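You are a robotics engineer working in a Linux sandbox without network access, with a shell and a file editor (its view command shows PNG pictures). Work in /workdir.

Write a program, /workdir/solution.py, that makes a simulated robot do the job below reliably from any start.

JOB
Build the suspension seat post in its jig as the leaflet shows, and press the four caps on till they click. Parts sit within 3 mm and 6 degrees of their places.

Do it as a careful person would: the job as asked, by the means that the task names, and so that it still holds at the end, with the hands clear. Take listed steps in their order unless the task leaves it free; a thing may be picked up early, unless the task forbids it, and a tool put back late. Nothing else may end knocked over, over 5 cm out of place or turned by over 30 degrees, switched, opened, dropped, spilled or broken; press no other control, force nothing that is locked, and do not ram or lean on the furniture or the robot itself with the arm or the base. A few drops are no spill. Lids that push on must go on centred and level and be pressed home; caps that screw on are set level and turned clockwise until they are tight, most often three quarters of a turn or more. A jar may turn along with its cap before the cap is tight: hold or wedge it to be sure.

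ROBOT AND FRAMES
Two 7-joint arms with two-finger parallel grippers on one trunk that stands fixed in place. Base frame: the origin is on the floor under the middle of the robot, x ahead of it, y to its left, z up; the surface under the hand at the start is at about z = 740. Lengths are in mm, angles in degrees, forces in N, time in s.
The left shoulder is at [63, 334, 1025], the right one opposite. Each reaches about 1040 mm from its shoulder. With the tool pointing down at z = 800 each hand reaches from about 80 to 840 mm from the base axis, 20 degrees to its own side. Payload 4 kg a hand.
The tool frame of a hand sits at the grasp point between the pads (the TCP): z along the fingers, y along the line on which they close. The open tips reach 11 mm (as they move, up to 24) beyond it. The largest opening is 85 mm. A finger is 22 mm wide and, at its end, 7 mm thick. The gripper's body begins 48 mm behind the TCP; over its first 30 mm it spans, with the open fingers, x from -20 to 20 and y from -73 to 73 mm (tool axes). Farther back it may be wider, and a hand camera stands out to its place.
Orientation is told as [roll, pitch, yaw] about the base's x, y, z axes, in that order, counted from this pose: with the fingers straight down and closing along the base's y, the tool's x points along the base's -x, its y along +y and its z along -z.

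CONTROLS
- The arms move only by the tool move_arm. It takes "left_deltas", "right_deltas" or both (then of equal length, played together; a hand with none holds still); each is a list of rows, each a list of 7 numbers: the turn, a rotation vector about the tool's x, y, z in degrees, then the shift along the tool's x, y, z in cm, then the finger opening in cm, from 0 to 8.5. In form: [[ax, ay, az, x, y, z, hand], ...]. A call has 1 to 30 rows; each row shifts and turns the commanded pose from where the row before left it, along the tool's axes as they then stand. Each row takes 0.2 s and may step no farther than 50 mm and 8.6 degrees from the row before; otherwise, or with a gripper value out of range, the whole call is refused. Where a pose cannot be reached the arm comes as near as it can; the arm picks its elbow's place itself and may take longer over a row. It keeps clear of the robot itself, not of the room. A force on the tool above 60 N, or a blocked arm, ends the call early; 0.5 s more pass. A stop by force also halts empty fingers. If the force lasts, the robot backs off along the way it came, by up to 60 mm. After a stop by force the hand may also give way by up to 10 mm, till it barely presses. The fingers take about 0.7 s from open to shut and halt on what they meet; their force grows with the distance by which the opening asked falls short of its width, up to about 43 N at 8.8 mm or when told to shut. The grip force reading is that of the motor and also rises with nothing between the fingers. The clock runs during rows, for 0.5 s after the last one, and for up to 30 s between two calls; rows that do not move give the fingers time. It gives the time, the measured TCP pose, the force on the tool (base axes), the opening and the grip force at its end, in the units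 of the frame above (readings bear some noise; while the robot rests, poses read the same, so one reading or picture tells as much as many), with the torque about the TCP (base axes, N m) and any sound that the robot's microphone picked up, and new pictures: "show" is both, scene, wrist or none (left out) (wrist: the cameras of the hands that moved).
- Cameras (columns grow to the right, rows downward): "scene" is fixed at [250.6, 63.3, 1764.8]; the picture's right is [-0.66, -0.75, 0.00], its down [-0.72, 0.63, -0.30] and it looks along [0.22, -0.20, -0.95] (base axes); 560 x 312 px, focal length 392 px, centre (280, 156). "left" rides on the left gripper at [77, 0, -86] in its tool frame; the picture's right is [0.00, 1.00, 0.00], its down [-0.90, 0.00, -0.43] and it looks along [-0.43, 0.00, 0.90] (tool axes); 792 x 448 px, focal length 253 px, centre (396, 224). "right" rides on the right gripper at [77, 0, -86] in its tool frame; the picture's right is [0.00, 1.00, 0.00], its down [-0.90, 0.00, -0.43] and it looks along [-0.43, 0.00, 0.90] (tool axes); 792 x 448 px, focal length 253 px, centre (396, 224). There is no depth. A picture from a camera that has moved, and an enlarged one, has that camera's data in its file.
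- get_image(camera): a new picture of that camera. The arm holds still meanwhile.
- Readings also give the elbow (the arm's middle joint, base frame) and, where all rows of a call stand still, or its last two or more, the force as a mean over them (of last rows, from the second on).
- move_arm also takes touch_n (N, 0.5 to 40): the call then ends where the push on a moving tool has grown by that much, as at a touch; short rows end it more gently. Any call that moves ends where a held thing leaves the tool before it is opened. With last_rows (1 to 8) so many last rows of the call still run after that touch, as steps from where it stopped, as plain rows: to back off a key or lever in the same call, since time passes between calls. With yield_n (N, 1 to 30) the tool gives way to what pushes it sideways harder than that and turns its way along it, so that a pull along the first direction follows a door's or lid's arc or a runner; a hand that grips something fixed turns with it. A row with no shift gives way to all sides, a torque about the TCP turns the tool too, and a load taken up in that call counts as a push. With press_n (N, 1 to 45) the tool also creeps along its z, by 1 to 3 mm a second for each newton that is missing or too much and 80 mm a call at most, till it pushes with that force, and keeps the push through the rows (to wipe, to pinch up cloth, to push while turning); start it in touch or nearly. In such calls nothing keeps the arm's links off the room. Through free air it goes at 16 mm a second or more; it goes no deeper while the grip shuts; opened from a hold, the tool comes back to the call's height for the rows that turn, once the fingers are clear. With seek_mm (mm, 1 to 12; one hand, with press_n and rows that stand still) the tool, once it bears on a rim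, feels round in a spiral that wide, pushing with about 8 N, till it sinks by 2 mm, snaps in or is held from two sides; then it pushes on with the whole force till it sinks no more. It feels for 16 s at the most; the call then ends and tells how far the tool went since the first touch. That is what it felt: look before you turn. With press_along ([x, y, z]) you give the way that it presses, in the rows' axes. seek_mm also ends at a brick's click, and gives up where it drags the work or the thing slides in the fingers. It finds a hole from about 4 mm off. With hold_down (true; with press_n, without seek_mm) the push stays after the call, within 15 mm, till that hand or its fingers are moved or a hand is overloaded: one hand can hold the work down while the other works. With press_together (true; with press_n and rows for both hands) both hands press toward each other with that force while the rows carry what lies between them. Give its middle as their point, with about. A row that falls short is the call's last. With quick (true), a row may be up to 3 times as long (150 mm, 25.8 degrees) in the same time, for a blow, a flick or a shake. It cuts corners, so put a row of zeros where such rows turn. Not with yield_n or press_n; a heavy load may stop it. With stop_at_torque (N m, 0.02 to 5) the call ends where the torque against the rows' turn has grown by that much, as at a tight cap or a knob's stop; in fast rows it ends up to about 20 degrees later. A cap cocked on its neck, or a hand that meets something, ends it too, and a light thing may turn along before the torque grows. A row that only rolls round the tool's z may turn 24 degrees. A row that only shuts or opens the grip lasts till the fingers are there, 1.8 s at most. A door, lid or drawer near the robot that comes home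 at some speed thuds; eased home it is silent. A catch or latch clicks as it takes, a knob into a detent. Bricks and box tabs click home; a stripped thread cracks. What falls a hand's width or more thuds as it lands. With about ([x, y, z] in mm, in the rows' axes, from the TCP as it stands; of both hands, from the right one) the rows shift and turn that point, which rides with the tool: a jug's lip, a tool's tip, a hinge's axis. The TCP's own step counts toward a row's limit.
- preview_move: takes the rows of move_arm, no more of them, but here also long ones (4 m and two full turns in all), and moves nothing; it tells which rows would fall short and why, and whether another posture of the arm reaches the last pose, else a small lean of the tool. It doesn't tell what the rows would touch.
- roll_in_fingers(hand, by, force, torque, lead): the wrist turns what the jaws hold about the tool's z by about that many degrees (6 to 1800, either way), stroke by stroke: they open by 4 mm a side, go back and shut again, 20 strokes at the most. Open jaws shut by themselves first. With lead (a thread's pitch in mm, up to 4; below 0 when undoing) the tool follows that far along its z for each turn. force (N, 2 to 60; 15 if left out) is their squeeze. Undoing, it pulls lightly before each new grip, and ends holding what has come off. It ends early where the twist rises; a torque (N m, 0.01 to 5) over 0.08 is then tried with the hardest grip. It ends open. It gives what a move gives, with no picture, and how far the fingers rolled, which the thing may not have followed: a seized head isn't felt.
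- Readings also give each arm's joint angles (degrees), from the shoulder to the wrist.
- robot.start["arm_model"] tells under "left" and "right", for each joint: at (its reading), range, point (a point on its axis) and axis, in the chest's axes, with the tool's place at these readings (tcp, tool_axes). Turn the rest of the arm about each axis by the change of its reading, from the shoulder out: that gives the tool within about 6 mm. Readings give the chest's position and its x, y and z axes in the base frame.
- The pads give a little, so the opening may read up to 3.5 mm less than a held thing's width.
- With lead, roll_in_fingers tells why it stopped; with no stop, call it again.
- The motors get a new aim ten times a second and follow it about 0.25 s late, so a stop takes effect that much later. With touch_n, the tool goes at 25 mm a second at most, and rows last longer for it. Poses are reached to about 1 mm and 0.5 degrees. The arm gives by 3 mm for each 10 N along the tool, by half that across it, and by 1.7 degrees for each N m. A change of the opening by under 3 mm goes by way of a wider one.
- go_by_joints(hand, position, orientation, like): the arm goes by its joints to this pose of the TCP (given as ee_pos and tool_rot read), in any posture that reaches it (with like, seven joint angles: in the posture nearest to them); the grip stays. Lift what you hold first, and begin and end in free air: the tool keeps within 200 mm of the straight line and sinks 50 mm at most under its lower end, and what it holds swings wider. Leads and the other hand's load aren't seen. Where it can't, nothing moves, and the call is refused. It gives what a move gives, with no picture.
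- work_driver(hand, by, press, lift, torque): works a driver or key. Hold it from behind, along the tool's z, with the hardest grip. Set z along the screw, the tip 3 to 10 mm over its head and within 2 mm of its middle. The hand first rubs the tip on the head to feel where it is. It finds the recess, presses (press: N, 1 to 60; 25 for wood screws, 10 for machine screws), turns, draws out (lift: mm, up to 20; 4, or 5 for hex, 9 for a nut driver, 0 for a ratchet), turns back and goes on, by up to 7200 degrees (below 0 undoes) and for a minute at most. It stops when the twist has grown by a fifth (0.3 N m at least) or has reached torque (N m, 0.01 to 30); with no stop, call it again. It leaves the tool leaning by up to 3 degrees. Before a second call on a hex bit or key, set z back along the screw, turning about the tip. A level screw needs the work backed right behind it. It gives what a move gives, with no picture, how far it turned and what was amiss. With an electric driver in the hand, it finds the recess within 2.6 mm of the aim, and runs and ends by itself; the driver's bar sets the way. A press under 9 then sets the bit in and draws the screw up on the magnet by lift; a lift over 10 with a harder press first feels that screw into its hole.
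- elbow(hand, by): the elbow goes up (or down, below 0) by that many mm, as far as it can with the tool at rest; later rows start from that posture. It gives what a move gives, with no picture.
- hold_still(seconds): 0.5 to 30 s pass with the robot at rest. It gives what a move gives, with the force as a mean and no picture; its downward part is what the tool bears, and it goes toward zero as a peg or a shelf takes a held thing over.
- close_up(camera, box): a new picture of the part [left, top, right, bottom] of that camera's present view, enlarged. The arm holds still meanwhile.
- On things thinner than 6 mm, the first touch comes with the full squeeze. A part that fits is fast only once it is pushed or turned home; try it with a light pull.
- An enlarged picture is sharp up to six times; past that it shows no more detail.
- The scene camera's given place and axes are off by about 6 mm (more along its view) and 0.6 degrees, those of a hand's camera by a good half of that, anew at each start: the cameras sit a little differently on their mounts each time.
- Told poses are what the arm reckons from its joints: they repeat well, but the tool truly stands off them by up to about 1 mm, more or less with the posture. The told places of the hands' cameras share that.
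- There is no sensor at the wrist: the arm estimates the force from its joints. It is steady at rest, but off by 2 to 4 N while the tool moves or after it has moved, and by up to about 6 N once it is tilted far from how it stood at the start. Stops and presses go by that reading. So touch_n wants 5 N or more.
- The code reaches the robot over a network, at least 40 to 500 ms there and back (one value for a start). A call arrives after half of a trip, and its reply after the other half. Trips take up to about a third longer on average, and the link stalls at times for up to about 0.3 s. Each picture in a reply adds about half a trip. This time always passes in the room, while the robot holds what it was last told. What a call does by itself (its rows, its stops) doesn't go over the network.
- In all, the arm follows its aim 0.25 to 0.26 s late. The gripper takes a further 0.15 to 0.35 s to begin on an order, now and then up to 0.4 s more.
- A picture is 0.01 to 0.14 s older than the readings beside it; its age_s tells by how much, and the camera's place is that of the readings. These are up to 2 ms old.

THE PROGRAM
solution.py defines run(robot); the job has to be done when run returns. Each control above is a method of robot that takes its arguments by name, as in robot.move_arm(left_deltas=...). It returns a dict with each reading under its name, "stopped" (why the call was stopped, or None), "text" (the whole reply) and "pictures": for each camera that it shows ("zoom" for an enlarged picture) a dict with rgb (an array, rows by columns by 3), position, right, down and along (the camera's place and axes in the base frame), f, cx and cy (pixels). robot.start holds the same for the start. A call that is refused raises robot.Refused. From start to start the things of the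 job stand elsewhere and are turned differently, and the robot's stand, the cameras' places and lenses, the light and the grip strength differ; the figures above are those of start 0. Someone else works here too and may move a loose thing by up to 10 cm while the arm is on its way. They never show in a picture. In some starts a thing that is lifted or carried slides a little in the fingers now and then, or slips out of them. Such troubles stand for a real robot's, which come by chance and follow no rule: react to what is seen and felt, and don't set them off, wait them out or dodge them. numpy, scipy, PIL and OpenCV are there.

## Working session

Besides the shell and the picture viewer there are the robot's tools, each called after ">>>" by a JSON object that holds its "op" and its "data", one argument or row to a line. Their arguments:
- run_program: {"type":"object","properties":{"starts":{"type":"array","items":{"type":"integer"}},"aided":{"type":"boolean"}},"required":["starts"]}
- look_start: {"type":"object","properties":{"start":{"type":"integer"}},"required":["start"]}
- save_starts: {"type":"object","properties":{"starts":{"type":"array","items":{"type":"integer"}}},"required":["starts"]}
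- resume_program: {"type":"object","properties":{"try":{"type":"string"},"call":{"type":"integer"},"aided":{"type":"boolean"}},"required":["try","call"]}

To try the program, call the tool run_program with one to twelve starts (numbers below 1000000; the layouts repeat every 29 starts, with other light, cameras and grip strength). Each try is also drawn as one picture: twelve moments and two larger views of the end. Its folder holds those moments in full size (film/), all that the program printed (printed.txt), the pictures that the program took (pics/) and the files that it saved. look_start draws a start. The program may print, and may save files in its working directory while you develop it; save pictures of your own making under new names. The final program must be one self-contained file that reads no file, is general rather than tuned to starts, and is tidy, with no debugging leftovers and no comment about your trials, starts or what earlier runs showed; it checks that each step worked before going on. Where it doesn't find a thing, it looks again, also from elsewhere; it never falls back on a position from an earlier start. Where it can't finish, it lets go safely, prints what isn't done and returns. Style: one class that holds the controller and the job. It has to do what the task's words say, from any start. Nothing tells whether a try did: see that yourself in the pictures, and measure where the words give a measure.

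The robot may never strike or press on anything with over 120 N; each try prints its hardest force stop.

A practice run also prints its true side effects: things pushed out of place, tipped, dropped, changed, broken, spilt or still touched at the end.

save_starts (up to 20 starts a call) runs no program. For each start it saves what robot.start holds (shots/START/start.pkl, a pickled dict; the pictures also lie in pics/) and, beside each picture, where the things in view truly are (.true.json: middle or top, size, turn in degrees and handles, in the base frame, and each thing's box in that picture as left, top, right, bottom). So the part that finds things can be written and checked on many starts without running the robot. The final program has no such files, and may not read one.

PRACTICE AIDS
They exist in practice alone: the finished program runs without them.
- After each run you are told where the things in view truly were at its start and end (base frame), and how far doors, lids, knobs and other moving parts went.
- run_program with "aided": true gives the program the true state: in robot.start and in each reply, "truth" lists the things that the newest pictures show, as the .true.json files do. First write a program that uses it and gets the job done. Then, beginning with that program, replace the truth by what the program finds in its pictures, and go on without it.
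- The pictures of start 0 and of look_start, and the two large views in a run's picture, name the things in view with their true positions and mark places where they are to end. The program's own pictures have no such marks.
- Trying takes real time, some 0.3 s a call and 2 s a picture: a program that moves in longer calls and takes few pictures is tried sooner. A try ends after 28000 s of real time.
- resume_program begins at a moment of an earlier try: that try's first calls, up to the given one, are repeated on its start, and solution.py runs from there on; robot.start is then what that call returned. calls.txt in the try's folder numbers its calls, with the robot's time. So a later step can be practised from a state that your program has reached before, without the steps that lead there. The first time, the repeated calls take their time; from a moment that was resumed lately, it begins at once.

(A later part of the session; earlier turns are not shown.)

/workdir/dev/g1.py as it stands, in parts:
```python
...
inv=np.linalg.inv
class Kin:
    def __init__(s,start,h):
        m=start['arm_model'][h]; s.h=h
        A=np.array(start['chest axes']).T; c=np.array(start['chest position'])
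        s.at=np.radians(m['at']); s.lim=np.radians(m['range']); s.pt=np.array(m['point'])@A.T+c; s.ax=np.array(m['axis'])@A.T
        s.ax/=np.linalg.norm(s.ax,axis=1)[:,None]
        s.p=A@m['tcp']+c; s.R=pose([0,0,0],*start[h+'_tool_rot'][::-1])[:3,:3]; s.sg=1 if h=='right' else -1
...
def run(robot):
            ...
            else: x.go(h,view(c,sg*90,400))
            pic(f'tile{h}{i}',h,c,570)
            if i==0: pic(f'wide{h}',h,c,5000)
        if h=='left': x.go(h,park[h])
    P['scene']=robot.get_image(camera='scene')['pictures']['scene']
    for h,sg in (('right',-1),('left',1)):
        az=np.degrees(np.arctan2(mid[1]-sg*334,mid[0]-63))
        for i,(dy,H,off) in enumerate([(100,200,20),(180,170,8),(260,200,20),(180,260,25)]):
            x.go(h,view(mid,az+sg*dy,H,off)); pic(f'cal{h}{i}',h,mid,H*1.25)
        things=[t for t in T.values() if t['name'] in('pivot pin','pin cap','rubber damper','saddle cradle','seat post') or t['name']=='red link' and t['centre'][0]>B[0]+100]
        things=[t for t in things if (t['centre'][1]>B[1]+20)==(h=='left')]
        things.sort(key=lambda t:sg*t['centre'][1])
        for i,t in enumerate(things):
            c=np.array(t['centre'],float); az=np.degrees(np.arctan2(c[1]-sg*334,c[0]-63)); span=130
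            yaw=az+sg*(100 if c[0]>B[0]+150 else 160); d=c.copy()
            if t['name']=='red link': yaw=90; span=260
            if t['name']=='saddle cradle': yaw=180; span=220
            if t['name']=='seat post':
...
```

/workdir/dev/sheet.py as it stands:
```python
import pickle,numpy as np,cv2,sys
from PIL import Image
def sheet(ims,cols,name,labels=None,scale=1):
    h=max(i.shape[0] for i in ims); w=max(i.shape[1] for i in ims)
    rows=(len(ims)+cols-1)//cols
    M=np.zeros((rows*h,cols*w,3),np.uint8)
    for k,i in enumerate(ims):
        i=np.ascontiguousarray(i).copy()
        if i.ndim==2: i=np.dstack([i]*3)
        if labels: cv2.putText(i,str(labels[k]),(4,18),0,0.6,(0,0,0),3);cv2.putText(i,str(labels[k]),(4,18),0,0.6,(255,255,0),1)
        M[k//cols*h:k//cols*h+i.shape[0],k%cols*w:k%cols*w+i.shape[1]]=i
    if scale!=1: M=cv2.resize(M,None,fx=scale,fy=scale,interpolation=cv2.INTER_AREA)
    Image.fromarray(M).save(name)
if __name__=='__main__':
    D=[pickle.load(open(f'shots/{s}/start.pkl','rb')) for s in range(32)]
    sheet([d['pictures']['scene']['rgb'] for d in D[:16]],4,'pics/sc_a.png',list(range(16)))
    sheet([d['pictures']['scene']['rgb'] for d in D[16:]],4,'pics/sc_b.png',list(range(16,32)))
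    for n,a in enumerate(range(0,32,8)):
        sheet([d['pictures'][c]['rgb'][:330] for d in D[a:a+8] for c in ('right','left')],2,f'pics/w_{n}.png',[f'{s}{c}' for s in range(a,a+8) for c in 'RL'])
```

```bash
cd /workdir && cat > dev/v1.py <<'E'
import numpy as np, cv2, pickle
from types import SimpleNamespace as Bag
from scipy.spatial.transform import Rotation as Rot
from numpy.linalg import inv, norm
np.set_printoptions(precision=2,suppress=True,linewidth=200)
DOWN=np.diag([-1.,1.,-1.,1.])
def pose(p=(0,0,0),yaw=0,tilt=0,roll=0):
    T=np.eye(4); T[:3,:3]=Rot.from_euler('ZYX',[yaw,tilt,roll],degrees=True).as_matrix(); T[:3,3]=p; return T
def put(T,P): return np.asarray(P)@T[:3,:3].T+T[:3,3]
def twist(x):
    T=np.eye(4); T[:3,:3]=Rot.from_rotvec(x[3:]).as_matrix(); T[:3,3]=x[:3]; return T
def camT(p):
    T=np.eye(4); T[:3]=np.array([p['right'],p['down'],p['along'],p['position']]).T; return T
def arc(x,y,r,a=0,b=360):
    t=np.radians(np.linspace(a,b,int(abs(b-a)/12)+2)); return np.c_[x+r*np.cos(t),y+r*np.sin(t)]
def trace(lines,z,step=1.5):
    out=[]
    for l in lines:
        l=np.array(l,float); s=np.r_[0,np.cumsum(norm(np.diff(l,axis=0),axis=1))]
        t=np.linspace(0,s[-1],int(s[-1]/step)+2); q=np.c_[np.interp(t,s,l[:,0]),np.interp(t,s,l[:,1]),np.full(len(t),z)]
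        out.append(np.c_[(q[1:]+q[:-1])/2,np.diff(q,axis=0)/(t[1]-t[0])])
    return np.vstack(out)
def make_view(p,cam=None):
    g=cv2.GaussianBlur(np.sqrt(p['rgb'].astype(np.float32)+4),(0,0),1.0)
    gx,gy=cv2.Sobel(g,-1,1,0)/8,cv2.Sobel(g,-1,0,1)/8
    J=np.dstack([(gx*gx).sum(2),(gx*gy).sum(2),(gy*gy).sum(2)])
    m=np.sqrt(J[...,0]+J[...,2])
    return Bag(rgb=p['rgb'],f=p['f'],c=np.array([p['cx'],p['cy']])-.5,cam=camT(p) if cam is None else cam,J=J,noise=max(np.median(m),.015))
def project(v,P):
    q=(np.asarray(P)-v.cam[:3,3])@v.cam[:3,:3]; z=np.maximum(q[...,2:],1); return v.c+v.f*q[...,:2]/z,z[...,0]
def probe(v,uv,n,L):
    t=np.arange(-int(L)-1,int(L)+2); s=(uv[:,None]+n[:,None]*t[:,None]).astype(np.float32)
    J=cv2.remap(v.J,s[...,0],s[...,1],cv2.INTER_LINEAR)
    e2=J[...,0]*n[:,:1]**2+2*J[...,1]*n[:,:1]*n[:,1:]+J[...,2]*n[:,1:]**2
    e=np.sqrt(np.maximum(e2,0)); r=(e2/(J[...,0]+J[...,2]+1e-9))**3*e2/(e2+(3*v.noise)**2)
    peak=(e[:,1:-1]>=e[:,:-2])&(e[:,1:-1]>e[:,2:]); w=r[:,1:-1]*peak
    k=np.argmax(w*e[:,1:-1]**.25*np.exp(-(t[1:-1]/L)**2),1); i=np.arange(len(k))
    a,b,c=e[i,k],e[i,k+1],e[i,k+2]
    return t[k+1]+np.clip((a-c)/(2*(a-2*b+c)-1e-9),-.5,.5),w[i,k]
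def observe(v,E,L):
    P=E[:,:3]; uv,z=project(v,P); d=project(v,P+E[:,3:]*.1)[0]-uv; n=d[:,::-1]*[1,-1]/(norm(d,axis=1)[:,None]+1e-9)
    ok=(uv>3).all(1)&(uv<np.array(v.rgb.shape[1::-1])-4).all(1); P,uv,z,n=P[ok],uv[ok],z[ok],n[ok]
    if not ok.any(): return P,P,z,z
    off,w=probe(v,uv,n,max(2,L*v.f/z.mean()))
    g=np.c_[n,-(n*(uv-v.c)).sum(1)/v.f]@v.cam[:3,:3].T
    return P,g,off*z/v.f,w
HOLES=np.array([[-38.79,31.72],[9.21,31.72],[-9.21,-31.72],[38.79,-31.72]])
JIG=np.vstack([trace([arc(*h,9.75) for h in HOLES],0),trace([[[-60,247.2],[-60,-67.8],[60,-67.8],[60,247.2],[-60,247.2]]],0,3)])
def draw(v,E,im=None,col=(0,255,255)):
    im=v.rgb.copy() if im is None else im
    for u in project(v,E[:,:3])[0]:
        if abs(u).max()<5000: cv2.circle(im,tuple(map(int,np.round(u*8))),6,col,-1,cv2.LINE_AA,3)
    return im
def calibrate(views,T,reach=(7,4,2,1,.6,.5),zs=.7,verbose=False):
    x=np.zeros(12); base=[v.cam for v in views]; T0=T
    sd=np.r_[20,20,zs,np.radians([.05,.05,3]),3,3,3,np.radians([.6]*3)]
    for L in reach:
        A=[];b=[];W=[];I=[]
        for i,v in enumerate(views):
            P,g,r,w=observe(v,np.c_[put(T,JIG[:,:3]),JIG[:,3:]@T[:3,:3].T],L)
            gc=g@v.cam[:3,:3]; Pc=put(inv(v.cam),P)
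            A.append(np.c_[g,np.cross(P-T[:3,3],g),-gc,-np.cross(Pc,gc)]); b.append(r); W.append(w); I+=[i]*len(r)
        A,b,W,I=np.vstack(A),np.concatenate(b),np.concatenate(W),np.array(I); d=np.zeros(12)
        for _ in range(5):
            w=W/(1+((b-A@d)/(L/3))**2)/1.5**2
            d=np.linalg.solve(A.T@(A*w[:,None])+np.diag(sd**-2),A.T@(w*b)-x/sd**2)
        x+=d; T=pose(T0[:3,3])@twist(x[:6])@pose(-T0[:3,3])@T0
        for v,c in zip(views,base): v.cam=c@twist(x[6:])
    return T,x,np.mean(W*(abs(b)<.4)),[np.median(abs(b[I==i])) for i in range(len(views))]
def load(s): return pickle.load(open(f'/workdir/data/{s}.pkl','rb'))
ALL=[9,20,29,33,37,40,41,43,45,51,52,53,54,57]
M0=np.eye(4); M0[:3]=np.array([[0,1,0],[-.9025,0,-.4307],[-.4307,0,.9025],[77,0,-86]]).T
E
cat > dev/t1.py <<'E'
from v1 import *
from sheet import sheet
ims=[]
for s in ALL[:7]:
    D=load(s); B=D['B']
    for h in ('left','right'):
        for mode in 'AB':
            vs=[make_view(p,None if mode=='A' else p['tool']@M0) for p in [D['pics'][f'cal{h}{i}'] for i in range(4)]]
            T,x,sc,med=calibrate(vs,pose(B+[-60,-22.2,14]))
            print(s,h[0],mode,T[:3,3]-B-[-60,-22.2,14],np.degrees(x[5]).round(2),x[6:9],np.degrees(x[9:]),round(sc,2),np.array(med))
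            if s==9 and h=='left': ims+=[draw(v,np.c_[put(T,JIG[:,:3]),JIG[:,3:]]) for v in vs]
sheet(ims,2,'/workdir/pics/a.png')
E
cd dev; time python t1.py
```

```text
9 l A [-0.57  0.63 -0.48] 0.0 [ 1.62  2.65 -8.54] [ 0.01 -0.2  -0.03] 0.84 [0.11 0.2  0.11 0.12]
9 l B [-0.09  0.59 -0.47] -0.17 [ 1.57  3.09 -8.18] [ 0.07 -0.2   0.09] 0.85 [0.13 0.11 0.11 0.14]
9 r A [-0.14  1.51 -0.11] -0.04 [-1.19 -1.75 -3.09] [-0.15 -0.24  0.06] 0.77 [0.2  0.14 0.23 0.13]
9 r B [-0.79  0.56 -0.12] 0.23 [-0.85 -0.89 -2.88] [-0.08 -0.22 -0.23] 0.83 [0.1  0.16 0.1  0.07]
20 l A [-0.05 -1.56  0.01] 0.03 [-1.26 -4.5  -1.88] [ 0.07 -0.08  0.15] 0.83 [0.14 0.1  0.1  0.11]
20 l B [ 0.42 -0.92 -0.02] 0.16 [-1.25 -3.85 -2.2 ] [ 0.15 -0.02  0.04] 0.84 [0.14 0.1  0.13 0.14]
20 r A [-0.7  -0.37 -0.12] 0.28 [-0.68  2.07 -1.54] [ 0.31 -0.1   0.1 ] 0.84 [0.14 0.15 0.08 0.16]
20 r B [ 0.31 -0.77 -0.13] 0.43 [-0.96  1.54 -2.  ] [ 0.23  0.   -0.01] 0.82 [0.12 0.18 0.09 0.08]
29 l A [0.98 1.47 0.21] 0.12 [-0.72  0.47  4.41] [ 0.23  0.09 -0.25] 0.82 [0.15 0.08 0.13 0.1 ]
29 l B [0.45 0.72 0.18] -0.06 [-0.64  0.26  3.84] [ 0.13 -0.03 -0.05] 0.8 [0.25 0.13 0.12 0.07]
29 r A [0.57 0.12 0.05] 0.27 [-1.16 -0.81  0.63] [-0.14  0.25 -0.13] 0.82 [0.12 0.13 0.1  0.13]
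29 r B [-0.08  0.36  0.05] 0.22 [-1.21 -0.82  0.75] [-0.17  0.3  -0.02] 0.84 [0.07 0.18 0.07 0.1 ]
33 l A [-0.5   0.84 -0.06] 0.18 [-2.34 -1.08 -1.67] [ 0.05 -0.05 -0.19] 0.85 [0.15 0.12 0.1  0.06]
33 l B [-0.07  0.2  -0.06] -0.12 [-2.21 -1.38 -1.89] [-0.1  -0.08  0.06] 0.84 [0.12 0.12 0.15 0.11]
33 r A [ 0.57  0.9  -0.07] 0.3 [ 0.92 -3.51 -3.17] [-0.12  0.01  0.12] 0.86 [0.09 0.15 0.08 0.09]
33 r B [ 0.08  0.48 -0.07] 0.17 [ 0.59 -3.14 -2.96] [-0.03  0.11  0.22] 0.86 [0.11 0.17 0.14 0.16]
37 l A [0.46 0.28 0.04] 0.05 [ 1.77 -0.6   0.62] [-0.06  0.15  0.18] 0.83 [0.13 0.08 0.11 0.11]
37 l B [ 0.83 -0.12  0.01] 0.02 [ 1.74 -0.01  0.25] [0.02 0.19 0.18] 0.84 [0.1  0.09 0.1  0.11]
37 r A [ 0.76  0.64 -0.04] 0.1 [-0.59  1.04 -0.24] [ 0.29  0.37 -0.1 ] 0.82 [0.1  0.17 0.1  0.07]
37 r B [ 0.24  0.04 -0.05] 0.15 [-0.78  1.81 -0.15] [ 0.45  0.44 -0.12] 0.84 [0.07 0.19 0.1  0.12]
40 l A [-0.8  -0.04  0.12] -0.1 [ 1.48 -0.32  2.23] [ 0.27 -0.09  0.14] 0.8 [0.19 0.1  0.1  0.12]
40 l B [0.2  0.43 0.09] 0.44 [ 0.48 -0.01  1.85] [ 0.31  0.29 -0.27] 0.8 [0.16 0.17 0.14 0.18]
40 r A [-0.05  1.11 -0.01] 0.1 [ 2.05  0.12 -0.16] [ 0.04  0.35 -0.12] 0.85 [0.13 0.15 0.1  0.11]
40 r B [ 0.19  0.34 -0.01] 0.13 [ 1.3   0.36 -0.07] [ 0.11  0.54 -0.04] 0.82 [0.25 0.23 0.11 0.11]
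41 l A [-0.23  0.43  0.23] 0.06 [ 2.01 -2.12  3.69] [-0.19 -0.14  0.16] 0.81 [0.11 0.13 0.15 0.08]
41 l B [0.68 0.68 0.18] 0.17 [ 1.95 -0.42  3.28] [ 0.21 -0.09  0.06] 0.74 [0.22 0.13 0.23 0.24]
41 r A [0.05 1.28 0.13] 0.11 [-1.91  0.73  2.96] [ 0.14  0.07 -0.17] 0.79 [0.06 0.13 0.08 0.1 ]
41 r B [0.01 0.6  0.13] 0.02 [-1.02  0.23  2.82] [-0.06 -0.14 -0.11] 0.8 [0.2  0.23 0.14 0.09]
real	0m7.308s
user	0m6.919s
sys	0m0.411s
```

View /workdir/pics/a.png

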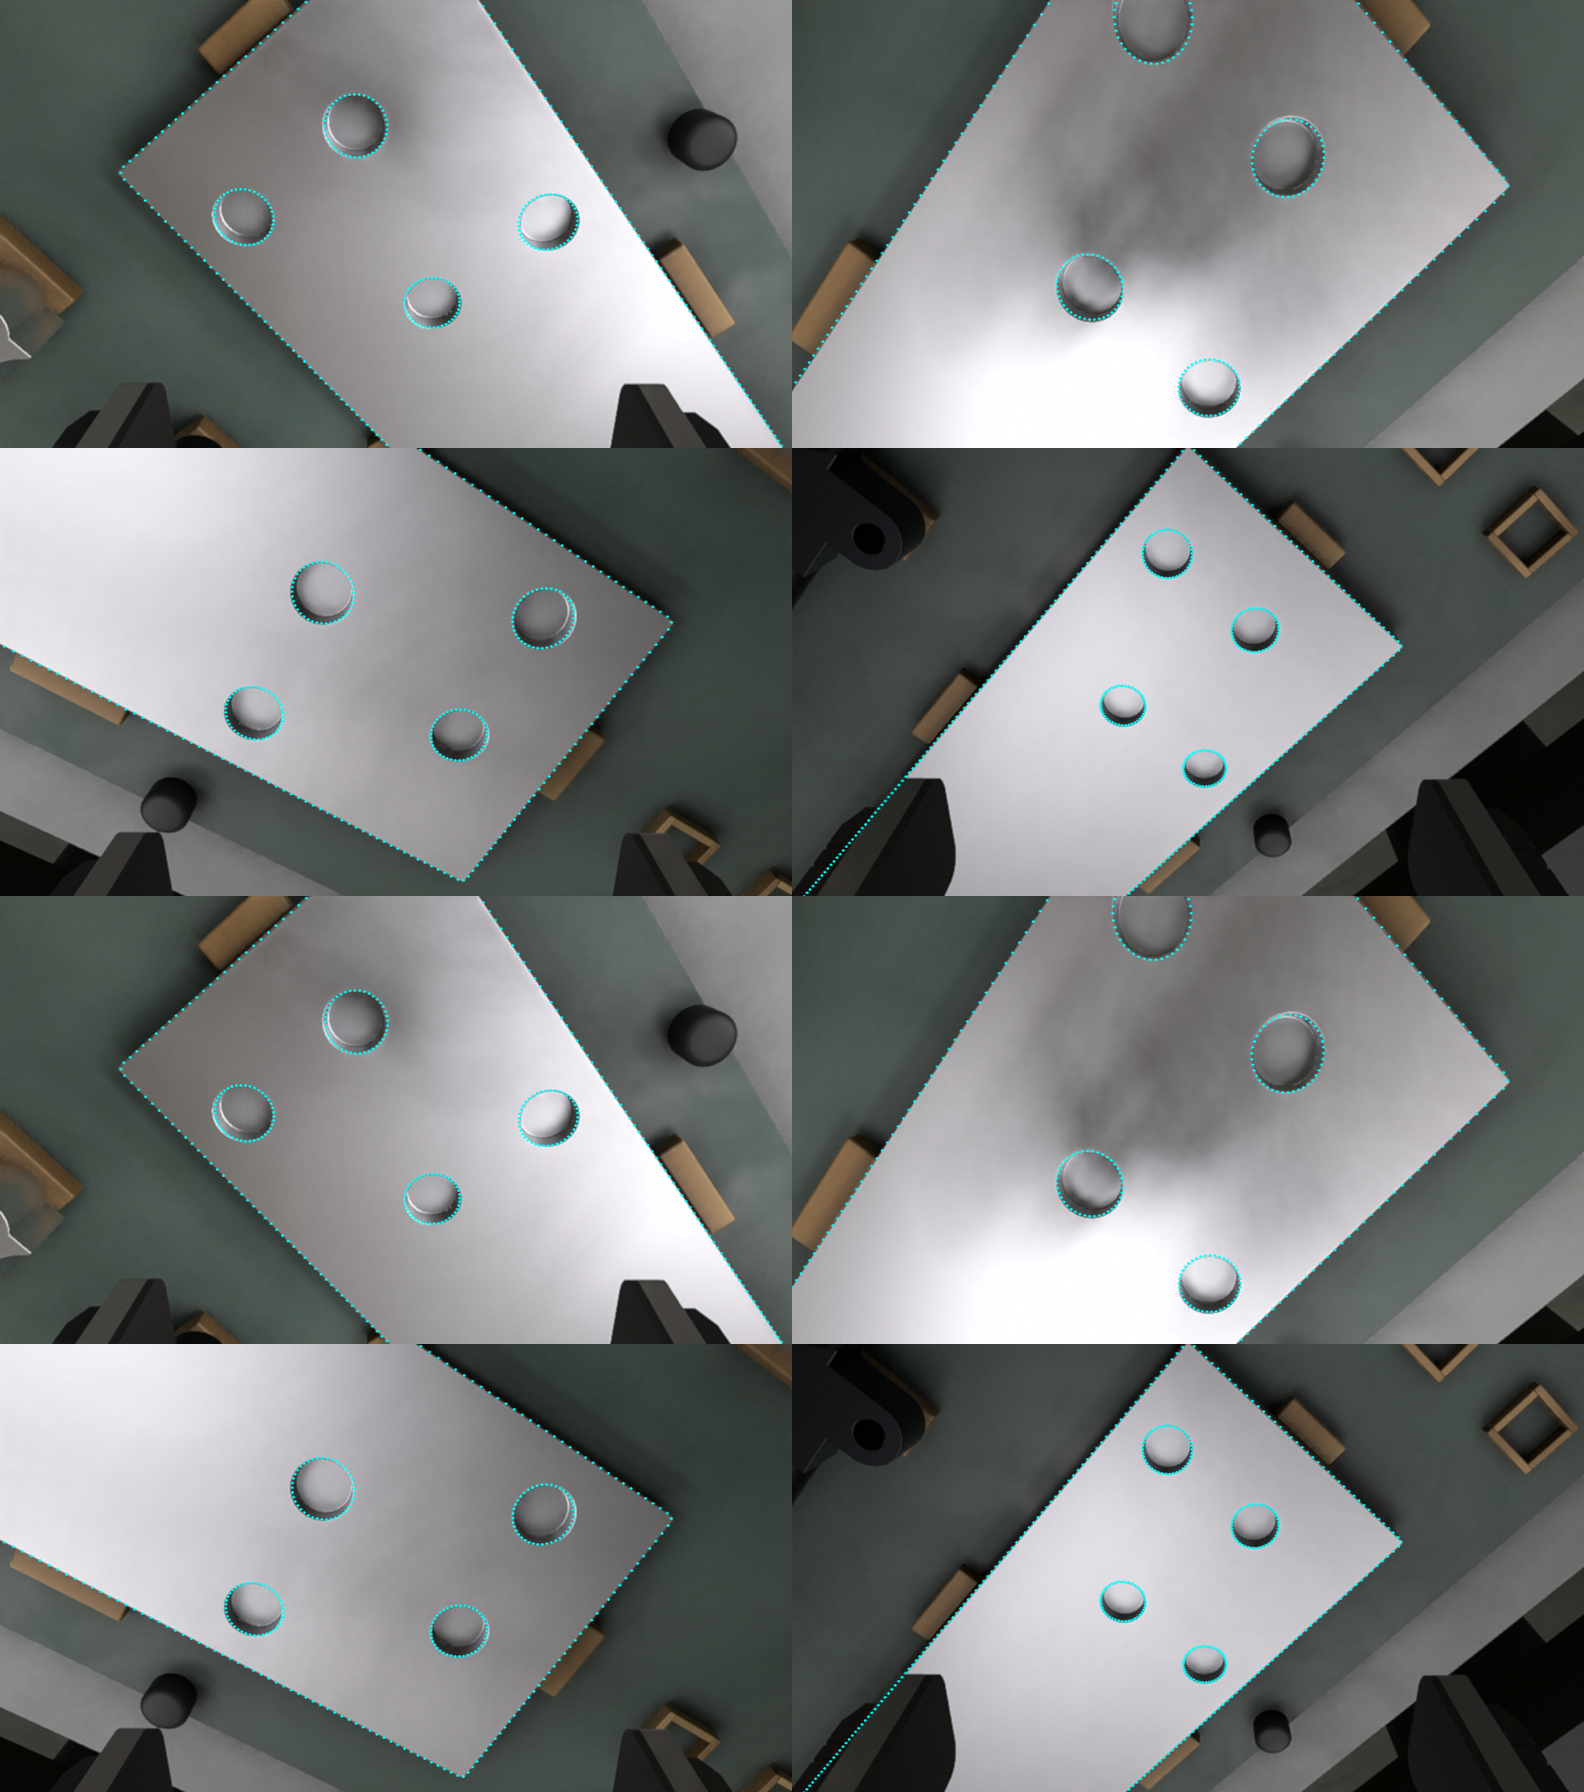

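```bash
cd /workdir/dev && cat >> v1.py <<'E'
import os
def calibrated(s):
    f=f'/workdir/data/cal{s}.pkl'; D=load(s)
    if not os.path.exists(f):
        out={}
        for h in ('left','right'):
            vs=[make_view(p,p['tool']@M0) for p in [D['pics'][f'cal{h}{i}'] for i in range(4)]]
            T,x,sc,med=calibrate(vs,pose(D['B']+[-60,-22.2,14])); out[h]=(M0@twist(x[6:]),T)
        pickle.dump(out,open(f,'wb'))
    D['cal']=pickle.load(open(f,'rb')); return D
def view(D,k):
    p=D['pics'][k]; return make_view(p,p['tool']@D['cal'][p['hand']][0])
def ortho(v,c,half,s=6,grid=10,gain=1):
    hx,hy=half
    xs=(np.arange(int(2*hx*s))+.5)/s-hx; ys=(np.arange(int(2*hy*s))+.5)/s-hy
    G=np.stack([*np.meshgrid(xs,ys,indexing='ij'),np.zeros((len(xs),len(ys)))],-1)+c
    uv=project(v,G)[0].astype(np.float32)
    im=cv2.remap(v.rgb,uv[...,0],uv[...,1],cv2.INTER_CUBIC); im=(255*(im/255.)**(1/gain)).astype(np.uint8)
    for x in np.arange(np.ceil(xs[0]/grid)*grid,xs[-1],grid):
        r=int((x-xs[0])*s); im[r,::5]=(0,255,255); cv2.putText(im,'%d'%x,(0,r),0,.4,(255,255,0),1)
    for y in np.arange(np.ceil(ys[0]/grid)*grid,ys[-1],grid):
        r=int((y-ys[0])*s); im[::5,r]=(0,255,255); cv2.putText(im,'%d'%y,(r,10),0,.4,(255,255,0),1)
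    return im
E
cat > t2.py <<'E'
from v1 import *
from sheet import sheet
for s in ALL: calibrated(s)
D=calibrated(45); B=D['B']; ims=[]
for k,p in D['pics'].items():
    n=p.get('thing',{}).get('name')
    if n=='seat post': ims.append(ortho(view(D,k),B+[90,9.5,34],(42,50),9,5,2.2))
    if n=='saddle cradle': ims.append(ortho(view(D,k),B+[90,-83.3,34],(42,50),9,5))
sheet(ims,2,'/workdir/pics/a.png')
ims=[]
for s in (45,52):
  D=calibrated(s); B=D['B']
  o=[ortho(view(D,k),B+[0,0,z],(260,420),1.9,20) for k,z in (('tileleft0',9),('tileright0',9))]
  o[0][:,:int(420*1.9)]=o[1][:,:int(420*1.9)]; ims.append(o[0])
sheet(ims[1:],1,'/workdir/pics/b.png')
E
python t2.py
```

```text
(no output)
```

View /workdir/pics/a.png

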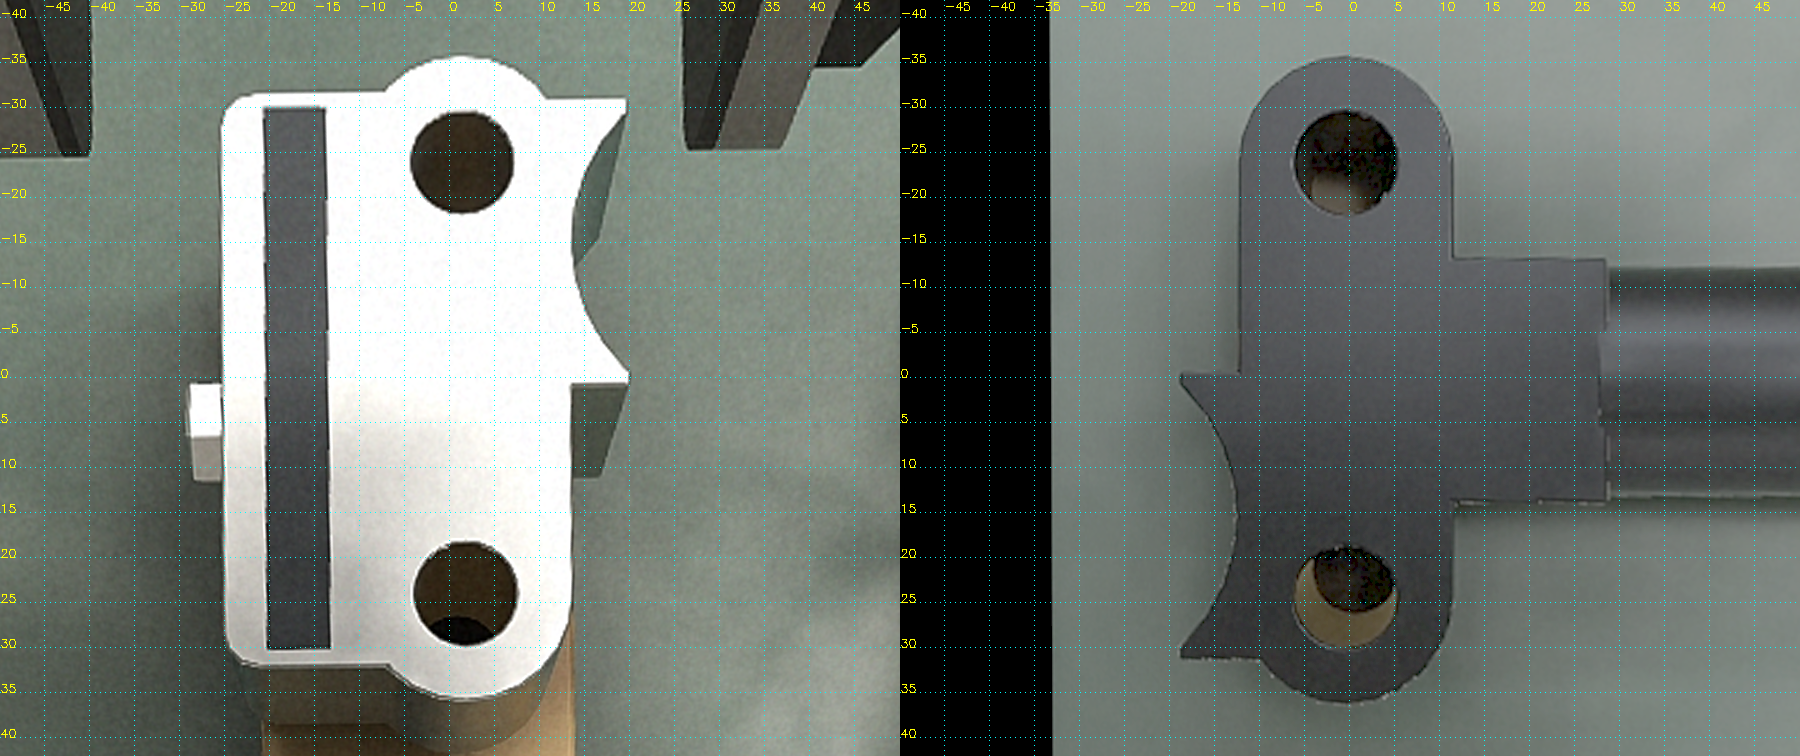

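View /workdir/pics/b.png

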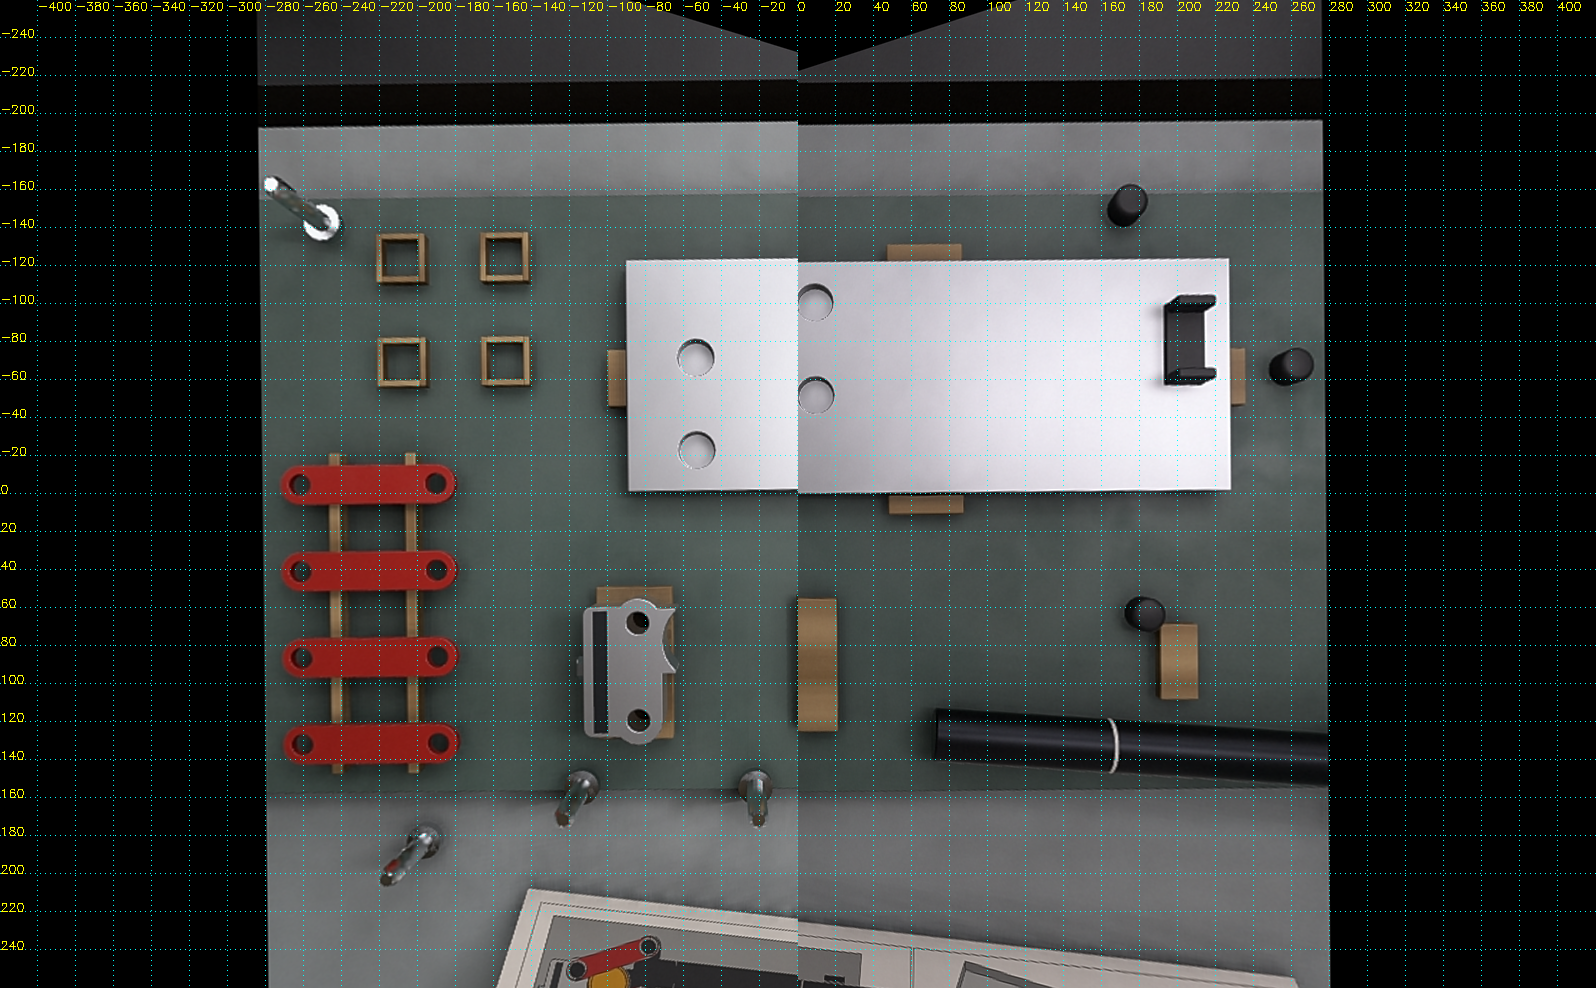

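```bash
cd /workdir/dev && cat > v2.py <<'E'
from v1 import *
def turned(*profile):
    pr=np.array(profile,float); solid=np.zeros((220,90),np.uint8)
    cv2.fillPoly(solid,[np.int32(pr[:,:2]*4+[0,4])],1)
    solid=cv2.erode(np.c_[solid[:,:1],solid],np.ones((3,3)))[:,1:]
    return Bag(profile=pr,solid=solid,height=pr[:,1].max())
SEAT=np.vstack([arc(-24,0,11.8,90,270),[[-.9,-11.8],[-.9,-18.3]],arc(14.8,-31.7,19.7,137,43),[[30.7,-18.3],[30.7,-9.8]],arc(24,0,11.8,-55,48)])
BORES=[arc(-24,0,5.65),arc(24,0,5.65)]
SHAPES=dict(
 pin=turned((0,0,0),(9,0,1),(9,6,1),(5,6,1),(5,45,0),(2.8,51,1),(0,51,0)),
 cap=turned((0,9,0),(5.2,9,0),(5.2,0,1),(9,0,1),(9,10,0),(8.4,11.8,0),(7,12.8,0),(6,13,0),(0,13,0)),
 damper=turned((0,0,0),(17,0,1),(19,2,1),(19,22,1),(17,24,1),(0,24,0)),
 link=Bag(height=5,top=trace([np.vstack([arc(0,35,10,0,180),arc(0,-35,10,180,360),[[10,35]]]),arc(0,35,5.6),arc(0,-35,5.6)],5)),
 post=Bag(height=25,top=trace([np.vstack([[[-13.4,28.6],[-13.4,11.8]],SEAT,arc(24,0,11.8,48,90),[[13.4,11.8],[13.4,28.6]]])]+BORES,25),tube=np.array([(13.6,30,0),(13.6,249.7,0)])),
 cradle=Bag(height=25,top=trace([np.vstack([arc(28.3,23.3,3.5,0,90),arc(-28.3,23.3,3.5,90,180),[[-31.8,8.8]],SEAT[4:],[[31.8,23.3]]]),[[-30,15.2],[30,15.2],[30,22.2],[-30,22.2],[-30,15.2]]]+BORES,25)))
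def round_edges(sh,eye,step=1.3):
    r,z,sharp=sh.profile.T; nr,nz=np.diff(z),-np.diff(r)
    rho,phi0=np.hypot(*eye[:2])+1e-9,np.arctan2(eye[1],eye[0]); out=[]
    for i in range(1,len(r)-1):
        phi=np.linspace(0,2*np.pi,int(6.3*r[i]/step),endpoint=False)
        a,b=[nr[k]*(rho*np.cos(phi-phi0)-r[i])+nz[k]*(eye[2]-z[i])>0 for k in (i-1,i)]
        phi=phi[(a^b)|(a&b&bool(sharp[i]))]; c,s=np.cos(phi),np.sin(phi)
        out.append(np.c_[r[i]*c,r[i]*s,z[i]+0*c,-s,c,0*c])
    for i in np.flatnonzero(nr>0):
        c=(r[i]-nz[i]*(eye[2]-z[i])/nr[i])/rho; L=np.hypot(nr[i],nz[i]); n=int(L/step)
        if abs(c)<1 and n:
            for phi in phi0+np.arccos(c)*np.array([1,-1]):
                a=np.array([r[i]*np.cos(phi),r[i]*np.sin(phi),z[i]]); d=np.array([-nz[i]*np.cos(phi),-nz[i]*np.sin(phi),nr[i]])
                out.append(np.c_[a+np.outer((np.arange(n)+.5)/n,d),np.tile(d/L,(n,1))])
    E=np.vstack(out); ray=eye-E[:,:3]; Q=E[:,None,:3]+(ray/norm(ray,axis=1)[:,None])[:,None]*np.geomspace(1,55,20)[:,None]
    hid=sh.solid[np.clip(Q[...,2]*4+4.5,0,219).astype(int),np.minimum(np.hypot(Q[...,0],Q[...,1])*4+.5,89).astype(int)].any(1)
    return E[~hid]
def edges(kind,T,v):
    sh=SHAPES[kind]; eye=put(inv(T),v.cam[:3,3])
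    E=round_edges(sh,eye) if hasattr(sh,'profile') else sh.top
    if kind=='post':
        a=np.arctan2(eye[2]-12.5,eye[0]); b=np.arccos(13.6/np.hypot(eye[2]-12.5,eye[0]))
        E=np.vstack([E]+[trace([[[13.6*np.cos(t),32],[13.6*np.cos(t),245]]],12.5+13.6*np.sin(t),4) for t in (a-b,a+b)])
    return np.c_[put(T,E[:,:3]),E[:,3:]@T[:3,:3].T]
def refine(views,kind,T,sd,reach=(2.5,1.2,.6),axes=np.eye(3)):
    sd=np.r_[sd[:3],np.radians(sd[3:])]; x=np.zeros(6); T0=T; F=pose(put(T,[0,0,SHAPES[kind].height/2])); F[:3,:3]=axes
    for L in reach:
        P,g,b,W=map(np.concatenate,zip(*[observe(v,edges(kind,T,v),L) for v in views]))
        g=g@axes; A=np.c_[g,np.cross(put(inv(F),P)-x[:3],g)]; d=np.zeros(6)
        for _ in range(4):
            w=W/(1+((b-A@d)/(L/3))**2)/.5**2
            d=np.linalg.solve(A.T@(A*w[:,None])+np.diag(sd**-2.),A.T@(w*b)-x/sd**2)
        x+=d; T=F@twist(x)@inv(F)@T0
    P,g,b,W=map(np.concatenate,zip(*[observe(v,edges(kind,T,v),.6) for v in views]))
    return T,np.mean(W*np.exp(-(b/.6)**2)) if len(b) else 0
KIND={'pivot pin':'pin','pin cap':'cap','rubber damper':'damper','red link':'link','seat post':'post','saddle cradle':'cradle'}
def truths(t):
    k=KIND[t['name']]; c=np.array(t['centre'],float); h=SHAPES[k].height/2
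    if k=='post': return [pose(c,t['yaw']+90)@pose([0,-115.5,-12])]
    if k=='cradle': return [pose(c,t['yaw']+90)@pose([0,-6.5,-12])]
    if k=='link': return [pose(c,t['yaw']+90)@pose([0,0,-2])]
    return [pose(c+[0,0,.5],y,t['tilt'])@pose([0,0,-h]) for y in (range(0,360,10) if 5<t['tilt']<175 else [0])]
def crop(v,im,P,n=260):
    u,z=project(v,P); w=int(v.f/z*n/7); M=np.array([[n/w/2,0,n/2-u[0]*n/w/2],[0,n/w/2,n/2-u[1]*n/w/2]]); return cv2.warpAffine(im,M,(n,n),flags=cv2.INTER_LINEAR)
E
cat > t3.py <<'E'
from v2 import *
from sheet import sheet
ims=[];lab=[]
for s in (40,54,41,43):
  D=calibrated(s)
  for k,p in D['pics'].items():
    t=p.get('thing')
    if not t or KIND[t['name']] not in('pin','cap','damper'): continue
    if t['tilt']==0 and s!=40: continue
    v=view(D,k); kind=KIND[t['name']]
    flat=not 5<t['tilt']<175
    T,sc=max((refine([v],kind,T,[5,5,.5,.5,.5,.5] if flat else [5,5,.7,10,10,10]) for T in truths(t)),key=lambda a:a[1])
    c=put(T,[0,0,SHAPES[kind].height/2])
    print(s,k,kind,t['tilt'],round(sc,2),c-t['centre'],np.degrees(np.arccos(T[2,2])).round(1))
    u,z=project(v,c); n=380; w=v.f/z*(13 if kind=='cap' else 30); M=np.array([[n/w/2,0,n/2-u[0]*n/w/2],[0,n/w/2,n/2-u[1]*n/w/2]])
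    im=cv2.warpAffine((255*(v.rgb/255)**.7).astype(np.uint8),M,(n,n),flags=cv2.INTER_CUBIC)
    for q in project(v,edges(kind,T,v)[:,:3])[0]: cv2.circle(im,tuple(map(int,(M@[*q,1])*8)),8,(255,0,255),-1,cv2.LINE_AA,3)
    ims.append(im); lab.append(f'{s} {sc:.2f}')
sheet(ims[:20],5,'/workdir/pics/a.png',lab)
E
python t3.py
```

```text
40 lookright0 cap 0 0.98 [0.27 0.26 0.56] 0.1
40 lookright2 pin 0 0.8 [0.27 0.02 0.58] 0.3
40 lookright4 pin 0 0.77 [0.4  0.14 0.54] 0.4
40 lookright5 pin 0 0.81 [-0.23  0.3   0.56] 0.3
40 lookleft0 pin 0 0.75 [-0.43  0.4   0.67] 0.2
40 lookleft2 cap 90 0.76 [-1.28 -0.26  0.4 ] 86.4
40 lookleft2b cap 90 0.85 [-0.11 -0.05  0.47] 89.3
40 lookleft3 cap 89 0.85 [0.02 0.48 0.38] 88.6
40 lookleft3b cap 89 0.86 [-0.12  1.03  0.66] 86.9
40 lookleft4 cap 0 0.94 [-0.58 -0.37  0.67] 0.1
40 lookleft5 damper 0 0.77 [-0.47 -0.05  0.16] 0.1
54 lookright0 pin 96 0.62 [1.2  1.55 0.63] 91.3
54 lookright0b pin 96 0.61 [0.65 0.81 0.32] 100.7
54 lookright2 pin 96 0.72 [-0.46  0.65  0.41] 99.2
54 lookright2b pin 96 0.55 [-0.61  0.09  0.35] 101.0
54 lookleft1 cap 180 0.75 [-0.74 -1.94  0.55] 179.9
41 lookleft0 cap 180 0.71 [0.73 0.39 0.58] 179.9
41 lookleft4 damper 35 0.77 [-1.02 -0.11  0.16] 35.1
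41 lookleft4b damper 35 0.76 [-0.16  0.03  0.86] 35.0
43 lookright5 pin 96 0.73 [0.55 0.76 0.54] 96.3
43 lookright5b pin 96 0.63 [0.94 1.04 0.5 ] 96.9
```

View /workdir/pics/a.png

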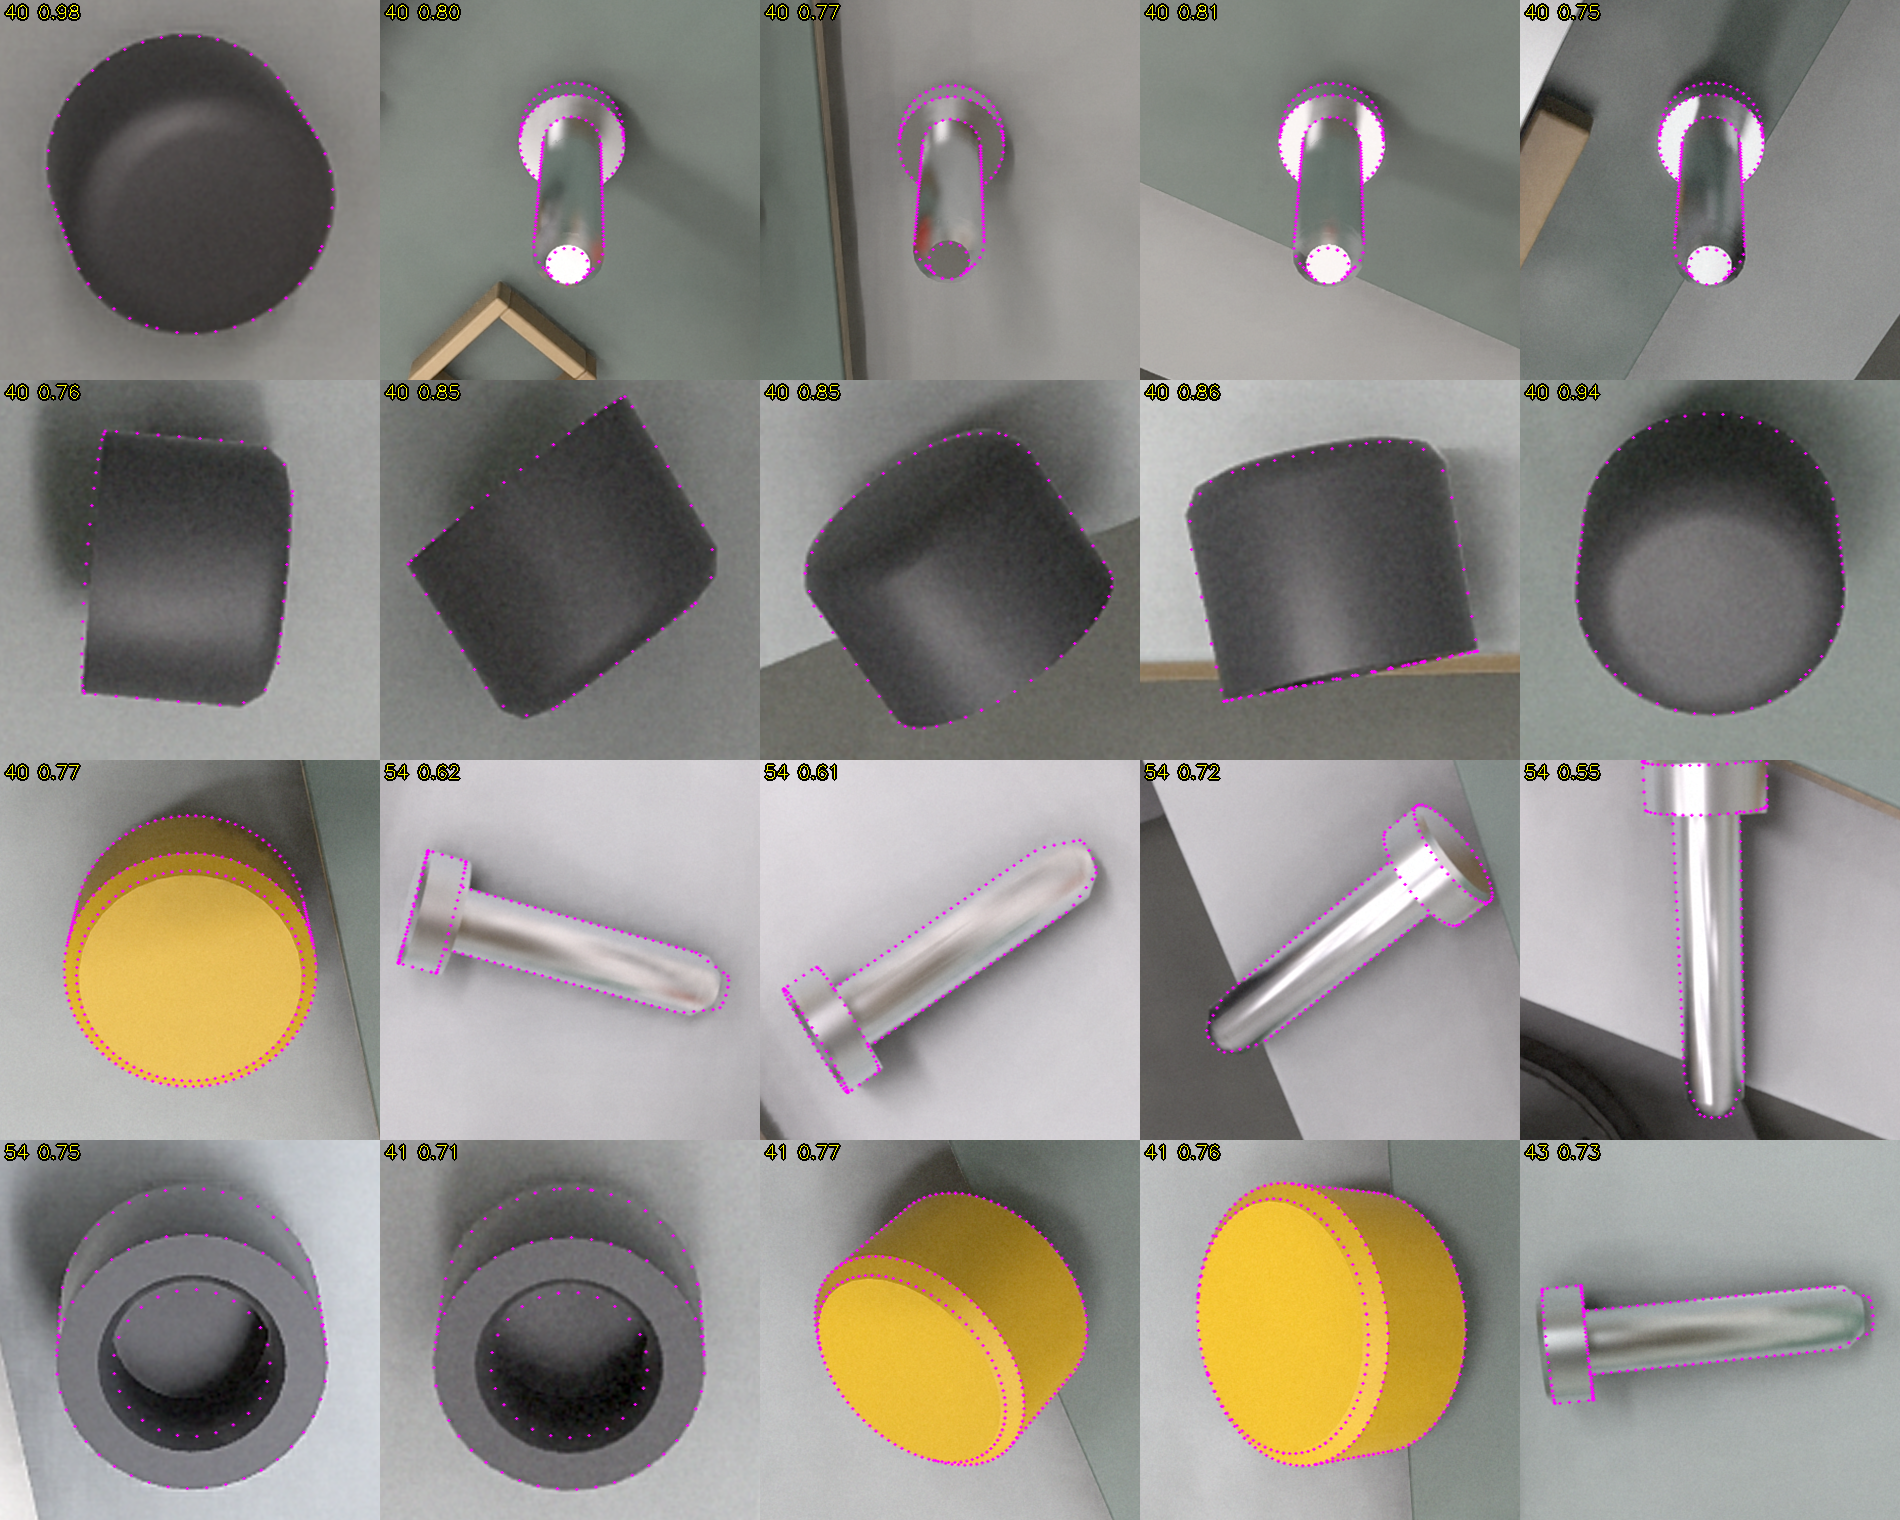

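```bash
cd /workdir/dev && cat > t4.py <<'E'
from v2 import *
S={'pin':[],'cap':[],'damper':[]}
for s in ALL:
  D=calibrated(s)
  for k,p in D['pics'].items():
    t=p.get('thing')
    if not t or KIND[t['name']] not in S: continue
    if t['tilt']==0 and s not in (40,45,29): continue
    v=view(D,k); kind=KIND[t['name']]
    flat=not 5<t['tilt']<175; sd=[5,5,.5,.5,.5,.5] if flat else [5,5,.7,10,10,10]
    T,sc=max((refine([v],kind,T,sd) for T in truths(t)),key=lambda a:a[1])
    if sc>.5: S[kind].append((v,T,sd))
F={'pin':(lambda a,b,c,d,e,f,g:turned((0,0,0),(a,0,1),(9,b,1),(9,c,1),(g,c,1),(g,d,0),(e,f,1),(0,f,0)),[7.7,1.3,6,47,3,51,5]),
'cap':(lambda a,b,c,d:turned((0,9,0),(5.2,9,0),(5.2,1.2,0),(a,0,1),(9,0,1),(9,b,0),(c,d,0),(0,d,0)),[6.3,11.5,7.5,13]),
'damper':(lambda a,b,c,d:turned((0,0,0),(a,0,1),(c,b,1),(c,d-b,1),(a,d,1),(0,d,0)),[16.5,2.5,19,24])}
for kind,(f,x) in F.items():
    def ev(x):
        SHAPES[kind]=f(*x); return np.mean([refine([v],kind,T,sd,(1,.6))[1] for v,T,sd in S[kind]])
    best=ev(x); print(kind,len(S[kind]),best)
    for st in (.4,.4,.2,.2):
        for i in range(len(x)):
            for d in (st,-st):
                y=list(x); y[i]+=d; e=ev(y)
                if e>best: best,x=e,y; break
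    print(np.array(x),best)
E
time python t4.py
```

```text
pin 25 0.694237377482673
[ 7.3  0.7  7.  47.6  3.  50.6  5. ] 0.7607425251270235
cap 25 0.8860805200554168
[ 6.3 10.7  7.5 12.6] 0.8933786572671312
damper 12 0.8809895920539761
[16.5  2.7 19.  24.8] 0.8989114595153033
real	0m22.491s
user	0m22.059s
sys	0m0.584s
```

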